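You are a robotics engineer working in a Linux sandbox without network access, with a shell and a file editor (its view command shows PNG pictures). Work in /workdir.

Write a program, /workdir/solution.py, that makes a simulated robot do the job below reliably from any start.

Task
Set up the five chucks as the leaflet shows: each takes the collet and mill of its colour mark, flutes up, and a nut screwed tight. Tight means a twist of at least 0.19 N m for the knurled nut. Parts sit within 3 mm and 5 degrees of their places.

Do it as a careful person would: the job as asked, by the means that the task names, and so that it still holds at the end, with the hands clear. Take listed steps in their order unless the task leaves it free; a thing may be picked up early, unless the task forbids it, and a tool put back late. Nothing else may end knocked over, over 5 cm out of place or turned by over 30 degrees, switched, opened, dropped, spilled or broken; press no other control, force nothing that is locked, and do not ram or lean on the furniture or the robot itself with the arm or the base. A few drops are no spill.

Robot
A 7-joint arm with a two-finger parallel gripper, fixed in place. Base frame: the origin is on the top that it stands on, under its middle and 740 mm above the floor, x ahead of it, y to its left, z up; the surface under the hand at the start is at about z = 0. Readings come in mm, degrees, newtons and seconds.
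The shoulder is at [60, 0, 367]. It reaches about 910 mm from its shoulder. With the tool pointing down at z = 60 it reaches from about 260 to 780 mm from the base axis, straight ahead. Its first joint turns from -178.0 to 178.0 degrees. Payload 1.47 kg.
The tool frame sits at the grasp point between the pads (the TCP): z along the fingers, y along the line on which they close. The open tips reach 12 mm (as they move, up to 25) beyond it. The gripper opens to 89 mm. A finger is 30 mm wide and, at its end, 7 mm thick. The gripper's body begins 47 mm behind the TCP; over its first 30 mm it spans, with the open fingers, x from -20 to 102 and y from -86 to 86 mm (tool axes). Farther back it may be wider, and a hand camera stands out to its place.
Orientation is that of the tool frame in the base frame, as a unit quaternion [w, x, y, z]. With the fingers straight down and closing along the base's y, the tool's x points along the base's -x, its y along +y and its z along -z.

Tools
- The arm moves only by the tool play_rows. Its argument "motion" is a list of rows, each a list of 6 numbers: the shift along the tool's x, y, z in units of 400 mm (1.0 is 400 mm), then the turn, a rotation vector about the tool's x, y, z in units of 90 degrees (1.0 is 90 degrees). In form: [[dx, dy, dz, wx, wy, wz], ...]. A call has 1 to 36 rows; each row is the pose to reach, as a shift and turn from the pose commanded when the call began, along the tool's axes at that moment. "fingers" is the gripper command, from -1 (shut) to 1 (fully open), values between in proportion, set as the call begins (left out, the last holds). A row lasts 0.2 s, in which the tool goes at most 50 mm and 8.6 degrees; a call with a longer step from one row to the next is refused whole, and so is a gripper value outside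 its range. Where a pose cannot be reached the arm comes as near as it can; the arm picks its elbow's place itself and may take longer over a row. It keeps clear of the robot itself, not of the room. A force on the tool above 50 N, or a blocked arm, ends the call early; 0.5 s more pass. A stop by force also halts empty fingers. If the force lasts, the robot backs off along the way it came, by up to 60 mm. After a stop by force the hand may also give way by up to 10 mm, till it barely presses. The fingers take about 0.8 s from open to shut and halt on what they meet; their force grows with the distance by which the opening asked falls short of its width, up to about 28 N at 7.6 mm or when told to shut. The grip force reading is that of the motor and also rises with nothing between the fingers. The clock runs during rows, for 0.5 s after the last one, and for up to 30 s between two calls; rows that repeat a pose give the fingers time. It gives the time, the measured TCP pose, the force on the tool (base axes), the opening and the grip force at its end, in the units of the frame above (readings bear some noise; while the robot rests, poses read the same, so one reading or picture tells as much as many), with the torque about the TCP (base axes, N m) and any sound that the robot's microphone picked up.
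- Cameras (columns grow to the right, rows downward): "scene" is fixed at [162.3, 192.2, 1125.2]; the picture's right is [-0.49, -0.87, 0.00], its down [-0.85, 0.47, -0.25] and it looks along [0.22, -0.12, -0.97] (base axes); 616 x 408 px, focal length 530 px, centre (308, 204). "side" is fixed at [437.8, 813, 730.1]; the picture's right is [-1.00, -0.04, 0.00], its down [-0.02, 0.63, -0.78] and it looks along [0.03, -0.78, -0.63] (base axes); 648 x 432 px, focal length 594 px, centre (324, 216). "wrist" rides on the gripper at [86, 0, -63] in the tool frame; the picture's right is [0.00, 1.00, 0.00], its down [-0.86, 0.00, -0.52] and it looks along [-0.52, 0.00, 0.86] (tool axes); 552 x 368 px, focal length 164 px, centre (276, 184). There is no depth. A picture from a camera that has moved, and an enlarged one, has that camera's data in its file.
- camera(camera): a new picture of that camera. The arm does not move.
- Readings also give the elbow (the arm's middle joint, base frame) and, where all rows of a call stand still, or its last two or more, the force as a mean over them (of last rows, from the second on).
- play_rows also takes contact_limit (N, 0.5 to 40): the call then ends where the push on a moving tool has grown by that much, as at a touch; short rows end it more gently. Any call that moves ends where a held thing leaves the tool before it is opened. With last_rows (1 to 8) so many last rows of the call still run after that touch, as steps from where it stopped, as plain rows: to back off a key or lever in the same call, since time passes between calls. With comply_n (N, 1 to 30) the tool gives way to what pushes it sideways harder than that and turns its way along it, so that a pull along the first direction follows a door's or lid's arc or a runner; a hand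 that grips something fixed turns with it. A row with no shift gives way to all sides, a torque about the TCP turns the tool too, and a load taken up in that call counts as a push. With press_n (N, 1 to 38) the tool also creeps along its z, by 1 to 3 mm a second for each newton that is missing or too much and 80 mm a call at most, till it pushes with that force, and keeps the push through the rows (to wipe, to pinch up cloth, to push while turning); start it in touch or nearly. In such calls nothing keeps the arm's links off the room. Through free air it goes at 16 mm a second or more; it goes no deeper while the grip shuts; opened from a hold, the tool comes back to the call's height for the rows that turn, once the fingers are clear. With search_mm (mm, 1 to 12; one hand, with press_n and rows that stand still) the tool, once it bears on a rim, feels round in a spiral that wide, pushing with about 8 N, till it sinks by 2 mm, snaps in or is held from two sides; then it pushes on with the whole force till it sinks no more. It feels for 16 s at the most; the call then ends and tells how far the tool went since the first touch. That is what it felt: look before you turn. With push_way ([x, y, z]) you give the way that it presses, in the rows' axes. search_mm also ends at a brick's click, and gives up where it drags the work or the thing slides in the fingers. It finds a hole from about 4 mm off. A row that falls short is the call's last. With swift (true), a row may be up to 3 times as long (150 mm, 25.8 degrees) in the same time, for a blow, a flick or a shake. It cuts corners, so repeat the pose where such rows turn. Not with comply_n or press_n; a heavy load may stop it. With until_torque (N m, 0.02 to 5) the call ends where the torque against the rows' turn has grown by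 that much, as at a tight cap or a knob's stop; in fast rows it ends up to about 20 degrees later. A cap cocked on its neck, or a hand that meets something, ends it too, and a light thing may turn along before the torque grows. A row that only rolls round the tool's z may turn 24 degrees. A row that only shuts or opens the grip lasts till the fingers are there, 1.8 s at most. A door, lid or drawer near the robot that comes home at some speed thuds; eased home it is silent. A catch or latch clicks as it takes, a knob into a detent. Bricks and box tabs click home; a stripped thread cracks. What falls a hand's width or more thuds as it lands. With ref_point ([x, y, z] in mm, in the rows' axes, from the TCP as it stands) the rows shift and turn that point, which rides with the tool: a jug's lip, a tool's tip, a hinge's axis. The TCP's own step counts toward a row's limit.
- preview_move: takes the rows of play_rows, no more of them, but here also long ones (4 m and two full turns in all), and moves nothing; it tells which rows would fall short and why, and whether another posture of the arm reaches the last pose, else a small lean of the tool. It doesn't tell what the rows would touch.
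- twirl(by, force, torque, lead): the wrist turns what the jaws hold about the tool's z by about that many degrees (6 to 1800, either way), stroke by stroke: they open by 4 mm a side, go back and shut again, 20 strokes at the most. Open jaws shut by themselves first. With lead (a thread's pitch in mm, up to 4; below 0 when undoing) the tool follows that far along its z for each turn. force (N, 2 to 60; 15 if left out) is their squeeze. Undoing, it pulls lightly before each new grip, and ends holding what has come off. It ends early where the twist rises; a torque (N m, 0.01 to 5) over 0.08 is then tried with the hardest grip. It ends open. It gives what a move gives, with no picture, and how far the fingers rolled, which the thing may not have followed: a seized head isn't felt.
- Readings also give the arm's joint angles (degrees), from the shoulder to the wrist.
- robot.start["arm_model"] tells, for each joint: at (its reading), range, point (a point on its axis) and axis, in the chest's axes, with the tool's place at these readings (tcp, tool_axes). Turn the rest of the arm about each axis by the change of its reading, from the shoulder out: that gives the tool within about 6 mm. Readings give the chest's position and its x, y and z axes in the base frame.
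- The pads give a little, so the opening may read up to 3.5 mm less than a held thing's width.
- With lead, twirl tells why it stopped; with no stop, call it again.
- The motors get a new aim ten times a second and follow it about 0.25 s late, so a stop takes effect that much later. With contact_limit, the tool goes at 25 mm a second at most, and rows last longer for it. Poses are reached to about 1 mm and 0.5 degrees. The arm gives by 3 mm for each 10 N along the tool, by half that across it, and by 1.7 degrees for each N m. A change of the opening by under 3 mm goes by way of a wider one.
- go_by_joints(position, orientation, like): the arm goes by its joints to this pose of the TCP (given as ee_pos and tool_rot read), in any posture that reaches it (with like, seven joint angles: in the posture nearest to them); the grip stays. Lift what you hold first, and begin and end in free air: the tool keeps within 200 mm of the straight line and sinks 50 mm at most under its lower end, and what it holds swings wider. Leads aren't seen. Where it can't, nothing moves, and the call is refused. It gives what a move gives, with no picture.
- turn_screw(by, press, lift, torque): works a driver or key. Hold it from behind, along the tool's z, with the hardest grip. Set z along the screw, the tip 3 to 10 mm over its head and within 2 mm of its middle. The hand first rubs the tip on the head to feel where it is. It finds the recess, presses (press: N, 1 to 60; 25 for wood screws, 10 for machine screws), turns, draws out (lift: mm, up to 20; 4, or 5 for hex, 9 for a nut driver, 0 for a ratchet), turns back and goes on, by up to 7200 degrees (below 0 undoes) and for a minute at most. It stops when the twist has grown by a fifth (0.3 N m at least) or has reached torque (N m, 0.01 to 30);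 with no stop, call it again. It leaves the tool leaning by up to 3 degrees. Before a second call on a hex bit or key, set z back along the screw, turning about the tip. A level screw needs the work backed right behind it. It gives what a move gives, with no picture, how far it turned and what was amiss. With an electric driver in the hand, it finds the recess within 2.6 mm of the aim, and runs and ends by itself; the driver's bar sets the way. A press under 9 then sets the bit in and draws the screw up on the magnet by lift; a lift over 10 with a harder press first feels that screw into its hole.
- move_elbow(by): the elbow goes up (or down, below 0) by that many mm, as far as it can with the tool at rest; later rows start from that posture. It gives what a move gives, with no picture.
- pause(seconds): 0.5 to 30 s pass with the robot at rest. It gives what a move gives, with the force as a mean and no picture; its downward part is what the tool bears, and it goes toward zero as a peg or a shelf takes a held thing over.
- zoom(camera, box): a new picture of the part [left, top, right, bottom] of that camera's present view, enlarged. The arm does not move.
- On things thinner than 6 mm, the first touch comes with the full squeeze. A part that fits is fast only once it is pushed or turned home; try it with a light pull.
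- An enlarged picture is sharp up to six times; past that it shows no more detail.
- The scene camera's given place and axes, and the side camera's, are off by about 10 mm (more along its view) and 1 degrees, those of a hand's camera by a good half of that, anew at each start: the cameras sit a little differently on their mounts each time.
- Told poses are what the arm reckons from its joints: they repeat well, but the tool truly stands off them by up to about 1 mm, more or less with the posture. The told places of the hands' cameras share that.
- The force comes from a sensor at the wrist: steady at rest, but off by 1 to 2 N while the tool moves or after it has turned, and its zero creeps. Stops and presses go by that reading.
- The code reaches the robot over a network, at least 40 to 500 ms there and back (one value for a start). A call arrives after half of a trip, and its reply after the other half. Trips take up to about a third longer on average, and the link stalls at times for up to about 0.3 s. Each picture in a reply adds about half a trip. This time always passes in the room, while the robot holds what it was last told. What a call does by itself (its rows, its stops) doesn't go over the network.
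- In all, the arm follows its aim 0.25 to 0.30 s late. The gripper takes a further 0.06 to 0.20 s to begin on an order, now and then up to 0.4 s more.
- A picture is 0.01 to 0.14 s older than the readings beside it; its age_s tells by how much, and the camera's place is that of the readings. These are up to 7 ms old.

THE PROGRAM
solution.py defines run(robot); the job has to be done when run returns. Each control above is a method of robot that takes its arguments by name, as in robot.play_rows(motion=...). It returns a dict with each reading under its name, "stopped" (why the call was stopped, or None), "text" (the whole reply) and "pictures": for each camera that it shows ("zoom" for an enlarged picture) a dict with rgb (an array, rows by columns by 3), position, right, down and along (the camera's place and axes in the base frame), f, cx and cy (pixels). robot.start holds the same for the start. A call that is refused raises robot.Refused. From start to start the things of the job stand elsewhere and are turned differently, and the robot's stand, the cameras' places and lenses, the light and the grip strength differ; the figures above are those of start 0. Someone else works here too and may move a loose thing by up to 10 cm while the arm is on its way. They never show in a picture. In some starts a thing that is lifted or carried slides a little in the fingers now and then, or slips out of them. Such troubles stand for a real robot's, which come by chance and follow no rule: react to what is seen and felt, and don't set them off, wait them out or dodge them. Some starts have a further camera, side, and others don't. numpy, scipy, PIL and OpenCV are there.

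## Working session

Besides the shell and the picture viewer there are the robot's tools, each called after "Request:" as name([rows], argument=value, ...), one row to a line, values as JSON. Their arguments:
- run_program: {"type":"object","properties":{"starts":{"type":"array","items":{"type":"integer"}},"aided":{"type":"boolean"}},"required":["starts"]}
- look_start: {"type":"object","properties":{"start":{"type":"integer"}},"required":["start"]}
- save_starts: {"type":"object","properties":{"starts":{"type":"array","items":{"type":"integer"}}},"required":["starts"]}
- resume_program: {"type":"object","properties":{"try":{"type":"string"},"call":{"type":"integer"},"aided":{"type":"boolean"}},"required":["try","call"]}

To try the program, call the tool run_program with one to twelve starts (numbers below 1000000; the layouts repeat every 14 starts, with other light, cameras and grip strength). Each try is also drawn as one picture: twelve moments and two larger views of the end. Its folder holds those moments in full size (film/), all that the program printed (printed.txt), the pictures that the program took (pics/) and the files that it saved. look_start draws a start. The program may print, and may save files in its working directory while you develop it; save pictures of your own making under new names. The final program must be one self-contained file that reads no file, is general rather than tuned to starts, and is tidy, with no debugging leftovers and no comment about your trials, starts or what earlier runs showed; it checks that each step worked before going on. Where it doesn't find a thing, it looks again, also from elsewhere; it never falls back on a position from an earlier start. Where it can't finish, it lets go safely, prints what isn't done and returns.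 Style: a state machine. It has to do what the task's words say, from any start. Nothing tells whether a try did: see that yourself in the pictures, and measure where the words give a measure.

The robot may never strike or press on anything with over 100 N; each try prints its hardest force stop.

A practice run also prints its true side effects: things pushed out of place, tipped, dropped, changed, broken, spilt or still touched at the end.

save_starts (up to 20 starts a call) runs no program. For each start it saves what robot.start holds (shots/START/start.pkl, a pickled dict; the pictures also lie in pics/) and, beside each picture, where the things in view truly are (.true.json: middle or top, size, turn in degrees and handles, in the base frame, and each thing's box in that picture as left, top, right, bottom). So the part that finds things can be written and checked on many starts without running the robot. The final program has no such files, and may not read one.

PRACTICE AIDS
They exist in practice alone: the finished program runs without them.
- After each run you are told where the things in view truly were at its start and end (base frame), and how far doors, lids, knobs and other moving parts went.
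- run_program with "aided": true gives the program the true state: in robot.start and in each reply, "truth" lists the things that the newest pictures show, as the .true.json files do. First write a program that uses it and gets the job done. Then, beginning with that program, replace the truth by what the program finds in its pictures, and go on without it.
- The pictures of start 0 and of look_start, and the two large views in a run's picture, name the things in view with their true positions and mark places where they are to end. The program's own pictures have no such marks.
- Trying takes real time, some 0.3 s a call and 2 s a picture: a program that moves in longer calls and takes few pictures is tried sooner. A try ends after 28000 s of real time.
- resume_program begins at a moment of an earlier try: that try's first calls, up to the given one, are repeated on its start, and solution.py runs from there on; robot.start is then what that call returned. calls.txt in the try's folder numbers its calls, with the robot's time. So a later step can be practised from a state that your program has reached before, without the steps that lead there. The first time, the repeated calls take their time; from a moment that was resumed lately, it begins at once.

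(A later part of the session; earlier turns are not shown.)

View /workdir/view/a.png

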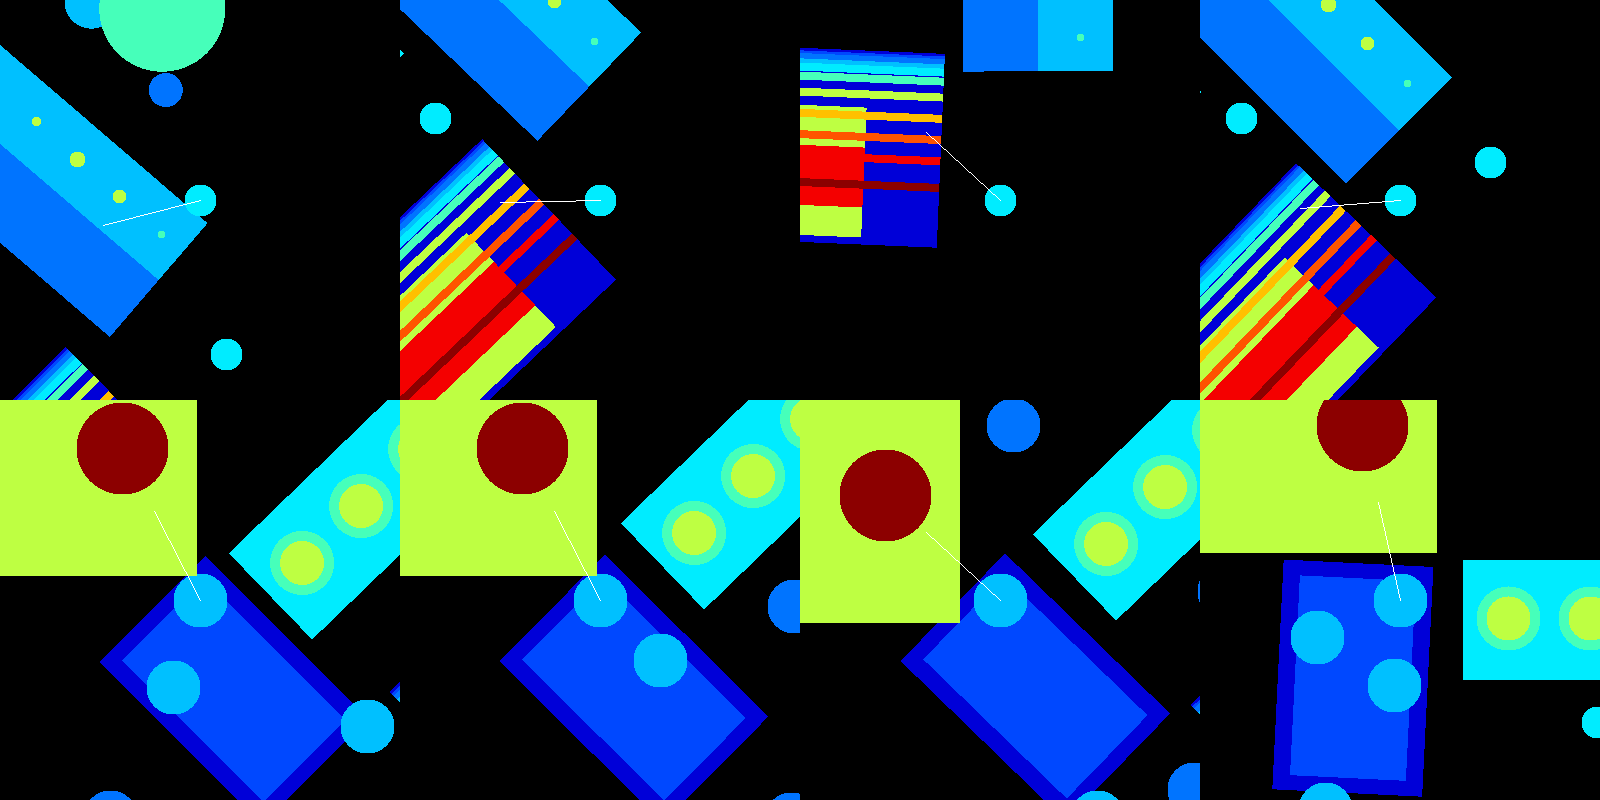

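```bash
cd /workdir && ls -la . dev dev/src runs | head -100 && wc -l dev/src/*
```

```text
.:
total 60
drwxr-xr-x  8 agent agent  4096 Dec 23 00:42 .
drwxr-xr-x 22 root  root   4096 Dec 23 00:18 ..
drwxr-xr-x  3 agent agent  4096 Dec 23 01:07 dev
drwxr-xr-x  2 agent agent  4096 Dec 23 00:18 pics
drwxr-xr-x 25 agent agent  4096 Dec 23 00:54 runs
drwxr-xr-x 22 agent agent  4096 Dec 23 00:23 shots
-rw-r--r--  1 agent agent 20854 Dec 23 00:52 solution.py
drwxr-xr-x  3 agent agent  4096 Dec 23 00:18 start0
drwxr-xr-x  2 agent agent  4096 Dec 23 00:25 view

dev:
total 116
drwxr-xr-x 3 agent agent 4096 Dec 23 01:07 .
drwxr-xr-x 8 agent agent 4096 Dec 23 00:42 ..
-rw-r--r-- 1 agent agent 8860 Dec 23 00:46 all0.py
-rw-r--r-- 1 agent agent 2169 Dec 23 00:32 ba.py
-rw-r--r-- 1 agent agent 4107 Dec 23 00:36 base.py
-rw-r--r-- 1 agent agent 2073 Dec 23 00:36 caps.py
-rw-r--r-- 1 agent agent 2422 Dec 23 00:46 col.py
-rw-r--r-- 1 agent agent  920 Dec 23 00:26 e1.py
-rw-r--r-- 1 agent agent  693 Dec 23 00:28 e2.py
-rw-r--r-- 1 agent agent 1264 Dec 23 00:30 e3.py
-rw-r--r-- 1 agent agent 1994 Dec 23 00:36 e4.py
-rw-r--r-- 1 agent agent 1352 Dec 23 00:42 e5.py
-rw-r--r-- 1 agent agent 1921 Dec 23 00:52 e6.py
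-rw-r--r-- 1 agent agent 2331 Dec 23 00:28 kin.py
-rw-r--r-- 1 agent agent 1101 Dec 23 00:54 load.py
-rw-r--r-- 1 agent agent  329 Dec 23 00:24 m.py
-rw-r--r-- 1 agent agent 2198 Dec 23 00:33 meas.py
-rw-r--r-- 1 agent agent  423 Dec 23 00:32 ml.py
-rw-r--r-- 1 agent agent  668 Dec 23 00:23 mont.py
-rw-r--r-- 1 agent agent 1345 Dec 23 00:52 rec.py
drwxr-xr-x 2 agent agent 4096 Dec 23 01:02 src
-rw-r--r-- 1 agent agent 1978 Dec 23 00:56 t1.py
-rw-r--r-- 1 agent agent 1164 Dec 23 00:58 t2.py
-rw-r--r-- 1 agent agent 2562 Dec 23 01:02 t3.py
-rw-r--r-- 1 agent agent  825 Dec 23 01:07 t4.py
-rw-r--r-- 1 agent agent  948 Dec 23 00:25 tr.py

dev/src:
total 80
drwxr-xr-x 2 agent agent  4096 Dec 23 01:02 .
drwxr-xr-x 3 agent agent  4096 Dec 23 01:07 ..
-rw-r--r-- 1 agent agent   774 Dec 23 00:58 10_head.py
-rw-r--r-- 1 agent agent    88 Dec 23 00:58 11_dev.py
-rw-r--r-- 1 agent agent  3329 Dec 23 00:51 20_geom.py
-rw-r--r-- 1 agent agent  7480 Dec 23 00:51 30_arm_model.py
-rw-r--r-- 1 agent agent  6037 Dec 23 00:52 40_motion.py
-rw-r--r-- 1 agent agent 10899 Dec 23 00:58 50_vision.py
-rw-r--r-- 1 agent agent  8687 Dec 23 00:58 60_bench.py
-rw-r--r-- 1 agent agent  9329 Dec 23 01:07 70_parts.py
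-rw-r--r-- 1 agent agent  7731 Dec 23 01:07 80_plan.py

runs:
total 100
drwxr-xr-x 25 agent agent 4096 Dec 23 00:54 .
drwxr-xr-x  8 agent agent 4096 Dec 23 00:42 ..
drwxr-xr-x  4 agent agent 4096 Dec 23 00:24 002_start0
drwxr-xr-x  4 agent agent 4096 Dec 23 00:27 003_start0
drwxr-xr-x  4 agent agent 4096 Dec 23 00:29 004_start0
drwxr-xr-x  4 agent agent 4096 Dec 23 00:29 004_start12
drwxr-xr-x  4 agent agent 4096 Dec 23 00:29 004_start2
drwxr-xr-x  4 agent agent 4096 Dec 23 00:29 004_start8
drwxr-xr-x  4 agent agent 4096 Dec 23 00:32 005_start2
drwxr-xr-x  4 agent agent 4096 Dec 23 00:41 006_start7
drwxr-xr-x  4 agent agent 4096 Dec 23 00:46 007_start16
drwxr-xr-x  4 agent agent 4096 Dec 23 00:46 007_start2
drwxr-xr-x  4 agent agent 4096 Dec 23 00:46 007_start30
drwxr-xr-x  4 agent agent 4096 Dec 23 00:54 008_start0
drwxr-xr-x  4 agent agent 4096 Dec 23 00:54 008_start1
drwxr-xr-x  4 agent agent 4096 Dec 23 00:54 008_start10
drwxr-xr-x  4 agent agent 4096 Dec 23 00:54 008_start12
drwxr-xr-x  4 agent agent 4096 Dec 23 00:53 008_start13
drwxr-xr-x  4 agent agent 4096 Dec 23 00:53 008_start2
drwxr-xr-x  4 agent agent 4096 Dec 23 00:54 008_start3
drwxr-xr-x  4 agent agent 4096 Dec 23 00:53 008_start4
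drwxr-xr-x  4 agent agent 4096 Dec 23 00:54 008_start5
drwxr-xr-x  4 agent agent 4096 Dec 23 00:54 008_start6
drwxr-xr-x  4 agent agent 4096 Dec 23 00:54 008_start8
drwxr-xr-x  4 agent agent 4096 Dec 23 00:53 008_start9
   24 dev/src/10_head.py
    5 dev/src/11_dev.py
  122 dev/src/20_geom.py
  165 dev/src/30_arm_model.py
  138 dev/src/40_motion.py
  242 dev/src/50_vision.py
  183 dev/src/60_bench.py
  214 dev/src/70_parts.py
  173 dev/src/80_plan.py
 1266 total
```

```bash
cd /workdir/dev/src && cat 10_head.py 11_dev.py 20_geom.py 30_arm_model.py 40_motion.py
```

```text
"""Sets up five collet chucks: all collets, then all mills, then all nuts.

The wrist camera surveys the bench and is calibrated on the block's labels.
Every grasp and route is planned against a model of the arm and the bench,
and each step is checked by sight or touch before the next one begins.
Lengths are in mm and angles in degrees, in the base frame unless stated.
"""
from dataclasses import dataclass, field
from functools import cached_property, lru_cache, partial
from itertools import product
from typing import NamedTuple

import cv2
import numpy as np
from scipy.optimize import least_squares, linear_sum_assignment
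from scipy.spatial.transform import Rotation

UP = np.array([0., 0., 1.])


class Trouble(Exception):
    """A step did not go as planned."""


NOTES = []
def note(*what):
    NOTES.append((len(globals().get('LOG', [])),) + what)


# ---------------------------------------------------------------- geometry

def unit(v):
    return v / np.maximum(np.linalg.norm(v, axis=-1, keepdims=True), 1e-9)


def length(v):
    return np.linalg.norm(v, axis=-1)


def wrap(angle):
    return (angle + 180) % 360 - 180


def bearing(y, x):
    return np.degrees(np.arctan2(y, x))


def angle_between(a, b):
    return np.degrees(np.arccos(np.clip((unit(a) * unit(b)).sum(-1), -1, 1)))


def rot(axis, angle):
    """Rotations about the x (0), y (1) or z (2) axis."""
    a = np.radians(np.asarray(angle, float))
    i, j = (axis + 1) % 3, (axis + 2) % 3
    R = np.zeros(a.shape + (3, 3))
    R[..., axis, axis] = 1
    R[..., i, i] = R[..., j, j] = np.cos(a)
    R[..., j, i], R[..., i, j] = np.sin(a), -np.sin(a)
    return R


def turn(vector):
    return Rotation.from_rotvec(np.radians(vector)).as_matrix()


def turn_of(R):
    return np.degrees(Rotation.from_matrix(R).as_rotvec())


def swing(a, b):
    """The least rotation that takes direction a to direction b."""
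    return turn(unit(np.cross(a, b) + [1e-7, 0, 0]) * angle_between(a, b))


def transposed(R):
    return np.swapaxes(R, -1, -2)


def circle(radius, z, count=48):
    a = np.linspace(0, 2 * np.pi, count, endpoint=False)
    return np.c_[radius * np.cos(a), radius * np.sin(a), np.full(count, float(z))]


def grid(xs, ys, zs):
    return np.stack(np.meshgrid(xs, ys, zs), -1).reshape(-1, 3).astype(float)


class Frame(NamedTuple):
    """A place p and axes R; both may be stacks of many."""
    p: np.ndarray
    R: np.ndarray = np.eye(3)

    @staticmethod
    def flat(x, y, yaw=0., z=0.):
        return Frame(np.array([x, y, z], float), rot(2, yaw))

    @property
    def z(self):
        return self.R[..., 2]

    def point(self, v):
        return self.p + self.R @ np.asarray(v, float)

    def points(self, vs):
        return self.p[..., None, :] + vs @ transposed(self.R)

    def local(self, vs):
        return (vs - self.p) @ self.R

    def moved(self, shift):
        return Frame(self.p + shift, self.R)

    def pick(self, index):
        return Frame(self.p[index], self.R[index])

    def inverse(self):
        back = transposed(self.R)
        return Frame(-(back @ self.p[..., None])[..., 0], back)

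    def __matmul__(self, other):
        return Frame(self.p + (self.R @ other.p[..., None])[..., 0], self.R @ other.R)


class Solid(NamedTuple):
    """A box, or a cylinder about z, that spans low..high in its frame."""
    frame: Frame
    low: tuple
    high: tuple
    round: bool = False

    @staticmethod
    def cylinder(frame, radius, bottom, top):
        return Solid(frame, (-radius, -radius, bottom), (radius, radius, top), True)

    def distance(self, points):
        v = self.frame.local(points)
        x, y, z = (np.maximum(self.low[k] - v[..., k], v[..., k] - self.high[k]) for k in range(3))
        if self.round:
            x, y = np.hypot(v[..., 0], v[..., 1]) - self.high[0], -np.inf
        outside = np.sqrt(np.maximum(x, 0) ** 2 + np.maximum(y, 0) ** 2 + np.maximum(z, 0) ** 2)
        return outside + np.minimum(np.maximum(np.maximum(x, y), z), 0)


def distance_to(solids, points):
    nearest = np.full(points.shape[:-1], 1e4)
    for solid in solids:
        nearest = np.minimum(nearest, solid.distance(points))
    return nearest


# --------------------------------------------------------- model of the arm

SHOULDER = np.array([60., 0., 367.])
UPPER, UPPER_OFFSET, FORE, FORE_OFFSET = 293., 52.5, 342.5, 77.5
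WRIST_TO_TOOL = np.array([-76., 0., 246.8])
JOINT_LOW = np.array([-175., -116, -175, -3, -175, -95, -175])
JOINT_HIGH = np.array([175., 118, 175, 181, 175, 178, 175])
WIDE = 88.
PLATE = Solid(Frame.flat(0, 0), (-145, -128, 75), (135, 205, 100))
STAND = [PLATE,
         Solid.cylinder(Frame.flat(0, 0), 107, 0, 75),
         Solid.cylinder(Frame.flat(60, 0), 63, 100, 110),
         Solid.cylinder(Frame.flat(60, 0), 46, 100, 367),
         Solid.cylinder(Frame.flat(-100, 160), 45, 100, 1500)]


def link_frames(q):
    """The frames of the seven links at joint angles q; the last is the tool's."""
    q = np.asarray(q, float)
    R1 = rot(2, q[..., 0])
    R2 = R1 @ rot(1, q[..., 1])
    R3 = R2 @ rot(2, q[..., 2])
    R4 = R3 @ rot(1, q[..., 3])
    R5 = R4 @ rot(2, q[..., 4])
    R6 = R5 @ rot(1, q[..., 5])
    elbow = SHOULDER + R3 @ [UPPER_OFFSET, 0, UPPER]
    wrist = elbow + R4 @ [-FORE_OFFSET, 0, FORE]
    shoulder = np.broadcast_to(SHOULDER, elbow.shape)
    return [Frame(shoulder, R1), Frame(shoulder, R2), Frame(elbow, R3), Frame(elbow, R4),
            Frame(wrist, R5), Frame(wrist, R6),
            Frame(wrist + R6 @ WRIST_TO_TOOL, R6 @ rot(2, q[..., 6] + 180))]


def tool_at(q):
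    return link_frames(q)[-1]


def postures(tool, roll):
    """The four postures that reach tool with the last joint at roll; NaN if none."""
    R6 = tool.R @ rot(2, 180 - roll)
    span = tool.p - R6 @ WRIST_TO_TOOL - SHOULDER
    way = unit(span)
    upper, fore = np.hypot(UPPER, UPPER_OFFSET), np.hypot(FORE, FORE_OFFSET)
    crank = np.arctan2(FORE_OFFSET, FORE)
    found = []
    with np.errstate(invalid='ignore', divide='ignore'):
        bend = np.arccos((length(span) ** 2 - upper ** 2 - fore ** 2) / (2 * upper * fore))
        q4 = np.degrees(bend + np.arctan2(UPPER_OFFSET, UPPER) + crank)
        cone = np.arctan2(upper * np.sin(bend), fore + upper * np.cos(bend)) + crank
        along = (R6[..., 1] * way).sum(-1)
        across = R6[..., 1] - along[..., None] * way
        share = (-along / (length(across) * np.tan(cone)))[..., None]
        across = unit(across)
        for side in (1, -1):
            out = share * across + side * np.sqrt(1 - share ** 2) * np.cross(way, across)
            z4 = np.cos(cone)[..., None] * way + np.sin(cone)[..., None] * out
            y4 = np.cross(way, out)
            R4 = np.stack([np.cross(y4, z4), y4, z4], -1)
            R3, W = R4 @ rot(1, -q4), transposed(R4) @ R6
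            q1 = bearing(R3[..., 1, 2], R3[..., 0, 2])
            q2 = angle_between(R3[..., 2], UP)
            q3 = bearing(R3[..., 2, 1], -R3[..., 2, 0])
            rest = [q4, bearing(-W[..., 0, 1], W[..., 1, 1]), bearing(-W[..., 2, 0], W[..., 2, 2]),
                    np.broadcast_to(roll, q1.shape)]
            found.append(np.stack([q1, q2, q3] + rest, -1))
            found.append(np.stack([wrap(q1 + 180), -q2, wrap(q3 + 180)] + rest, -1))
    return np.stack(found, -2)


def nearest_posture(tool, q):
    """The posture nearest to q that reaches tool with the same last joint."""
    options = postures(tool, q[..., 6])
    change = np.nan_to_num(np.abs(options - q[..., None, :]).max(-1), nan=1e3)
    return np.take_along_axis(options, change.argmin(-1)[..., None, None], -2)[..., 0, :]


def plain_posture(azimuth, reach, height, lean=0., roll=0.):
    """The arm in one upright plane, with the tool leaning outward by lean."""
    tool = Frame(np.array([SHOULDER[0] + reach, 0., height]), rot(1, -lean) @ rot(0, 180))
    options = postures(tool, np.array(0.))
    q = options[np.nan_to_num(np.abs(options[:, [0, 2, 4]]).sum(1), nan=1e3).argmin()]
    return q + [azimuth, 0, 0, 0, 0, 0, roll]


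def joint_margin(q):
    return np.nan_to_num(np.minimum(q - JOINT_LOW, JOINT_HIGH - q).min(-1), nan=-1e3)


def azimuth_of(point):
    return bearing(point[..., 1] - SHOULDER[1], point[..., 0] - SHOULDER[0])


def reach_of(point):
    return length(point[..., :2] - SHOULDER[:2])


def tip_reach(opening):
    """How far the fingertips stand beyond the tool's origin."""
    return np.sqrt(55 ** 2 - (opening / 2 - 9) ** 2) - 30


def beads(start, end, radius, end_radius=None):
    """A row of spheres, each as x, y, z and radius."""
    end_radius = end_radius or radius
    count = int(np.ceil(length(np.subtract(end, start)) / (.9 * min(radius, end_radius)))) + 1
    return np.c_[np.linspace(start, end, count), np.linspace(radius, end_radius, count)]


LINK_SPHERES = [
    beads((0, -8, 0), (0, 60, 0), 47),
    np.r_[beads((0, 75, 0), (0, 70, 110), 42), beads((0, 40, 135), (0, 0, 140), 47),
          beads((0, 0, 170), (0, 0, 200), 47)],
    np.r_[beads((-52, 0, -80), (-52, 0, 0), 47), beads((0, 15, 0), (0, -60, 0), 45)],
    np.r_[beads((0, -70, 0), (-65, -65, 75), 40), beads((-77, 0, 90), (-77, 0, 180), 43)],
    np.r_[beads((0, -15, -140), (0, -70, -75), 32, 22), beads((0, -75, -55), (0, -75, -30), 22),
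          beads((0, -58, 0), (0, -30, 0), 38)],
    np.r_[beads((0, 0, 0), (0, 22, 0), 39), beads((-38, 10, 0), (-38, 10, 30), 40),
          beads((-76, 0, -10), (-76, 0, 100), 39)]]
PALM_SPHERES = np.r_[beads((0, -30, -70), (0, 30, -70), 23), beads((0, -24, -100), (0, 24, -100), 30),
                     beads((0, -10, -130), (0, 10, -130), 38), beads((-42, 0, -95), (-42, 0, -110), 20),
                     beads((50, 0, -114), (72, 0, -98), 11), [[91, 0, -80, 24]]]


@lru_cache
def finger_spheres(opening):
    half, tip = opening / 2, tip_reach(opening)
    knuckle = np.arctan2(tip + 30, half - 9) - np.radians(24.5)
    one = [[x, half + 3.5, tip - back, 4] for x in (-12, -4, 4, 12) for back in (3, 10)]
    one += [[x, half + 7.5, tip - back, 8] for x in (-8, 8) for back in (19, 33)]
    one += [[x, half + out, tip - back, 10] for x in (-7, 7) for out, back in ((12, 48), (24, 62))]
    one += [[0, 35 + 49 * np.cos(knuckle), -91 + 49 * np.sin(knuckle), 11]]
    return np.r_[one, np.multiply(one, [1, -1, 1, 1])]


def hand_spheres(opening, load=None):
    spheres = [finger_spheres(round(float(opening))), PALM_SPHERES]
    return np.concatenate(spheres if load is None else spheres + [load])


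def gap(frame, spheres, solids):
    """The least distance between the solids and the spheres that ride on frame."""
    return (distance_to(solids, frame.points(spheres[:, :3])) - spheres[:, 3]).min(-1)


def arm_gap(frames, solids):
    centres = np.concatenate([frames[k].points(LINK_SPHERES[k][:, :3]) for k in range(2, 6)], -2)
    return (distance_to(solids, centres) - np.concatenate(LINK_SPHERES[2:])[:, 3]).min(-1)


def self_gap(frames):
    """How far the robot is from where its own guard against self-collision sets in."""
    guarded = [spheres + [0, 0, 0, 24] for spheres in LINK_SPHERES]
    guarded.append(np.r_[finger_spheres(WIDE)[::2] + [0, 0, 0, 10], PALM_SPHERES + [0, 0, 0, 22]])
    gaps = []
    for k in range(2, 7):
        centres = frames[k].points(guarded[k][:, :3])
        nearest = distance_to(STAND, centres)
        for j in range(k - 2 if k > 4 else k - 3):
            others = frames[j].points(LINK_SPHERES[j][:, :3])
            between = length(centres[..., None, :] - others[..., None, :, :]) - LINK_SPHERES[j][:, 3]
            nearest = np.minimum(nearest, between.min(-1))
        gaps.append((nearest - guarded[k][:, 3]).min(-1))
    return np.min(gaps, 0)


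# ------------------------------------------------------------------ motion

class Space(NamedTuple):
    """What a move has to keep clear of, and the spheres of the hand that moves."""
    things: list
    walls: list
    hand: np.ndarray

    def gaps(self, q):
        """The clearances from the things, from the walls and from the robot itself."""
        frames = link_frames(q)
        return np.stack([np.minimum(gap(frames[6], self.hand, solids), arm_gap(frames, solids) - 8)
                         for solids in (self.things, self.walls)] + [self_gap(frames)], -1)


class Router:
    """Finds a chain of straight joint moves from one posture to another."""
    MARGINS = np.array([25., 10., 12.])
    WEIGHTS = np.array([1, 1, .8, .8, .5, .5, .3])

    def __init__(self, space, start, goal):
        self.space, self.start, self.goal = space, start, goal
        self.ends = [(tool_at(q).p, space.gaps(q)) for q in (start, goal)]

    def clear(self, qs):
        place = tool_at(qs).p
        need = self.MARGINS
        for end, gaps in self.ends:
            need = np.minimum(need, gaps - 3 + .06 * length(place - end)[:, None])
        return (self.space.gaps(qs) >= need).all(-1)

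    def joined(self, a, b):
        qs = np.linspace(a, b, int(np.abs(b - a).max() / 2.5) + 3)[1:-1]
        return self.clear(qs[::5]).all() and self.clear(qs).all()

    def cost(self, *stops):
        return length(np.diff([self.start, *stops, self.goal], axis=0) * self.WEIGHTS).sum()

    def stopovers(self):
        stops = []
        for share in (0, .5, 1):
            between = self.start + share * (self.goal - self.start)
            tool = tool_at(between)
            inward = unit((SHOULDER - tool.p) * [1, 1, 0])
            for rise, draw in product((0, 60, 130, 220), (-120, 0, 80, 180)):
                stops.append(nearest_posture(tool.moved(rise * UP + draw * inward), between))
            for reach, height, lean in product((330, 430, 530), (230, 330, 430), (0, 25)):
                stops.append(plain_posture(azimuth_of(tool.p), reach, height, lean, between[6]))
        stops = np.array(stops)
        stops = stops[joint_margin(stops) > 5]
        return sorted(stops[self.clear(stops)], key=self.cost)

    def find(self):
        if self.joined(self.start, self.goal):
            return [self.goal]
        first, last = [], []
        for stop in self.stopovers():
            leaves, arrives = self.joined(self.start, stop), self.joined(stop, self.goal)
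            if leaves and arrives:
                return [stop, self.goal]
            first += [stop] * bool(leaves)
            last += [stop] * bool(arrives)
        for a, b in sorted(product(first, last), key=lambda pair: self.cost(*pair))[:300]:
            if self.joined(a, b):
                return [a, b, self.goal]
        raise Trouble("there is no clear route")


def short_legs(a, b):
    """Splits a joint move until the tool stays near the straight line on each leg."""
    place = tool_at(np.linspace(a, b, 11)).p
    stray = length(place - np.linspace(place[0], place[-1], 11)).max()
    sink = min(place[0, 2], place[-1, 2]) - place[:, 2].min()
    if stray < 140 and sink < 30:
        return [b]
    return short_legs(a, (a + b) / 2) + short_legs((a + b) / 2, b)


class Arm:
    """The robot's controls, with the latest readings and the commanded pose."""

    def __init__(self, robot):
        self.robot = robot
        self.read(robot.start)
        self.aim = self.tool

    def read(self, reply):
        self.reply = reply
        axes = Rotation.from_quat(np.roll(reply["tool_rot"], -1)).as_matrix()
        self.tool = Frame(np.array(reply["ee_pos"], float), axes)
        self.q = np.array(reply["joint angles"], float)
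        self.opening = reply["opening"]
        self.force = np.array(reply.get("mean force", reply["force"]), float)
        self.torque = np.array(reply["wrist_torque"], float)

    def call(self, control, goal, **arguments):
        """Runs a control that is to end at goal, and tells whether it got there."""
        try:
            self.read(getattr(self.robot, control)(**arguments))
        except self.robot.Refused as refusal:
            raise Trouble(f"{control} was refused: {refusal}") from None
        halted = self.reply["stopped"] or any(word in self.reply["text"] for word in ("stopped", "out of reach"))
        arrived = not halted and length(self.tool.p - goal.p) < 6
        self.aim = goal if arrived else self.tool
        return arrived

    def line(self, goal, step=35., turn_step=8., opening=None, **options):
        """Moves the tool straight to goal, by at most step and turn_step a row."""
        change = self.aim.inverse() @ goal
        shift, twist = change.p, turn_of(change.R)
        count = int(np.clip(np.ceil(max(length(shift) / step, length(twist) / turn_step)), 1, 36))
        rows = np.outer(np.arange(1, count + 1) / count, np.r_[shift / 400, twist / 90])
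        if opening is not None:
            options["fingers"] = float(np.clip(opening / 44.4 - 1, -1, 1))
        return self.call("play_rows", goal, motion=rows.tolist(), **options)

    def move(self, goal, **options):
        if not self.line(goal, **options):
            raise Trouble("a move through free air ended early")

    def grip(self, opening):
        self.line(self.aim, opening=opening)

    def rest(self):
        self.call("pause", self.aim, seconds=.5)

    def travel(self, goal, space):
        """Goes by the joints to the posture goal, clear of everything in space."""
        stops = [self.q] + Router(space, self.q, goal).find()
        for a, b in zip(stops, stops[1:]):
            for q in short_legs(a, b):
                tool = tool_at(q)
                quaternion = np.roll(Rotation.from_matrix(tool.R).as_quat(), 1)
                if not self.call("go_by_joints", tool, position=tool.p.tolist(),
                                 orientation=quaternion.tolist(), like=q.tolist()):
                    raise Trouble("a move by the joints ended early")
```

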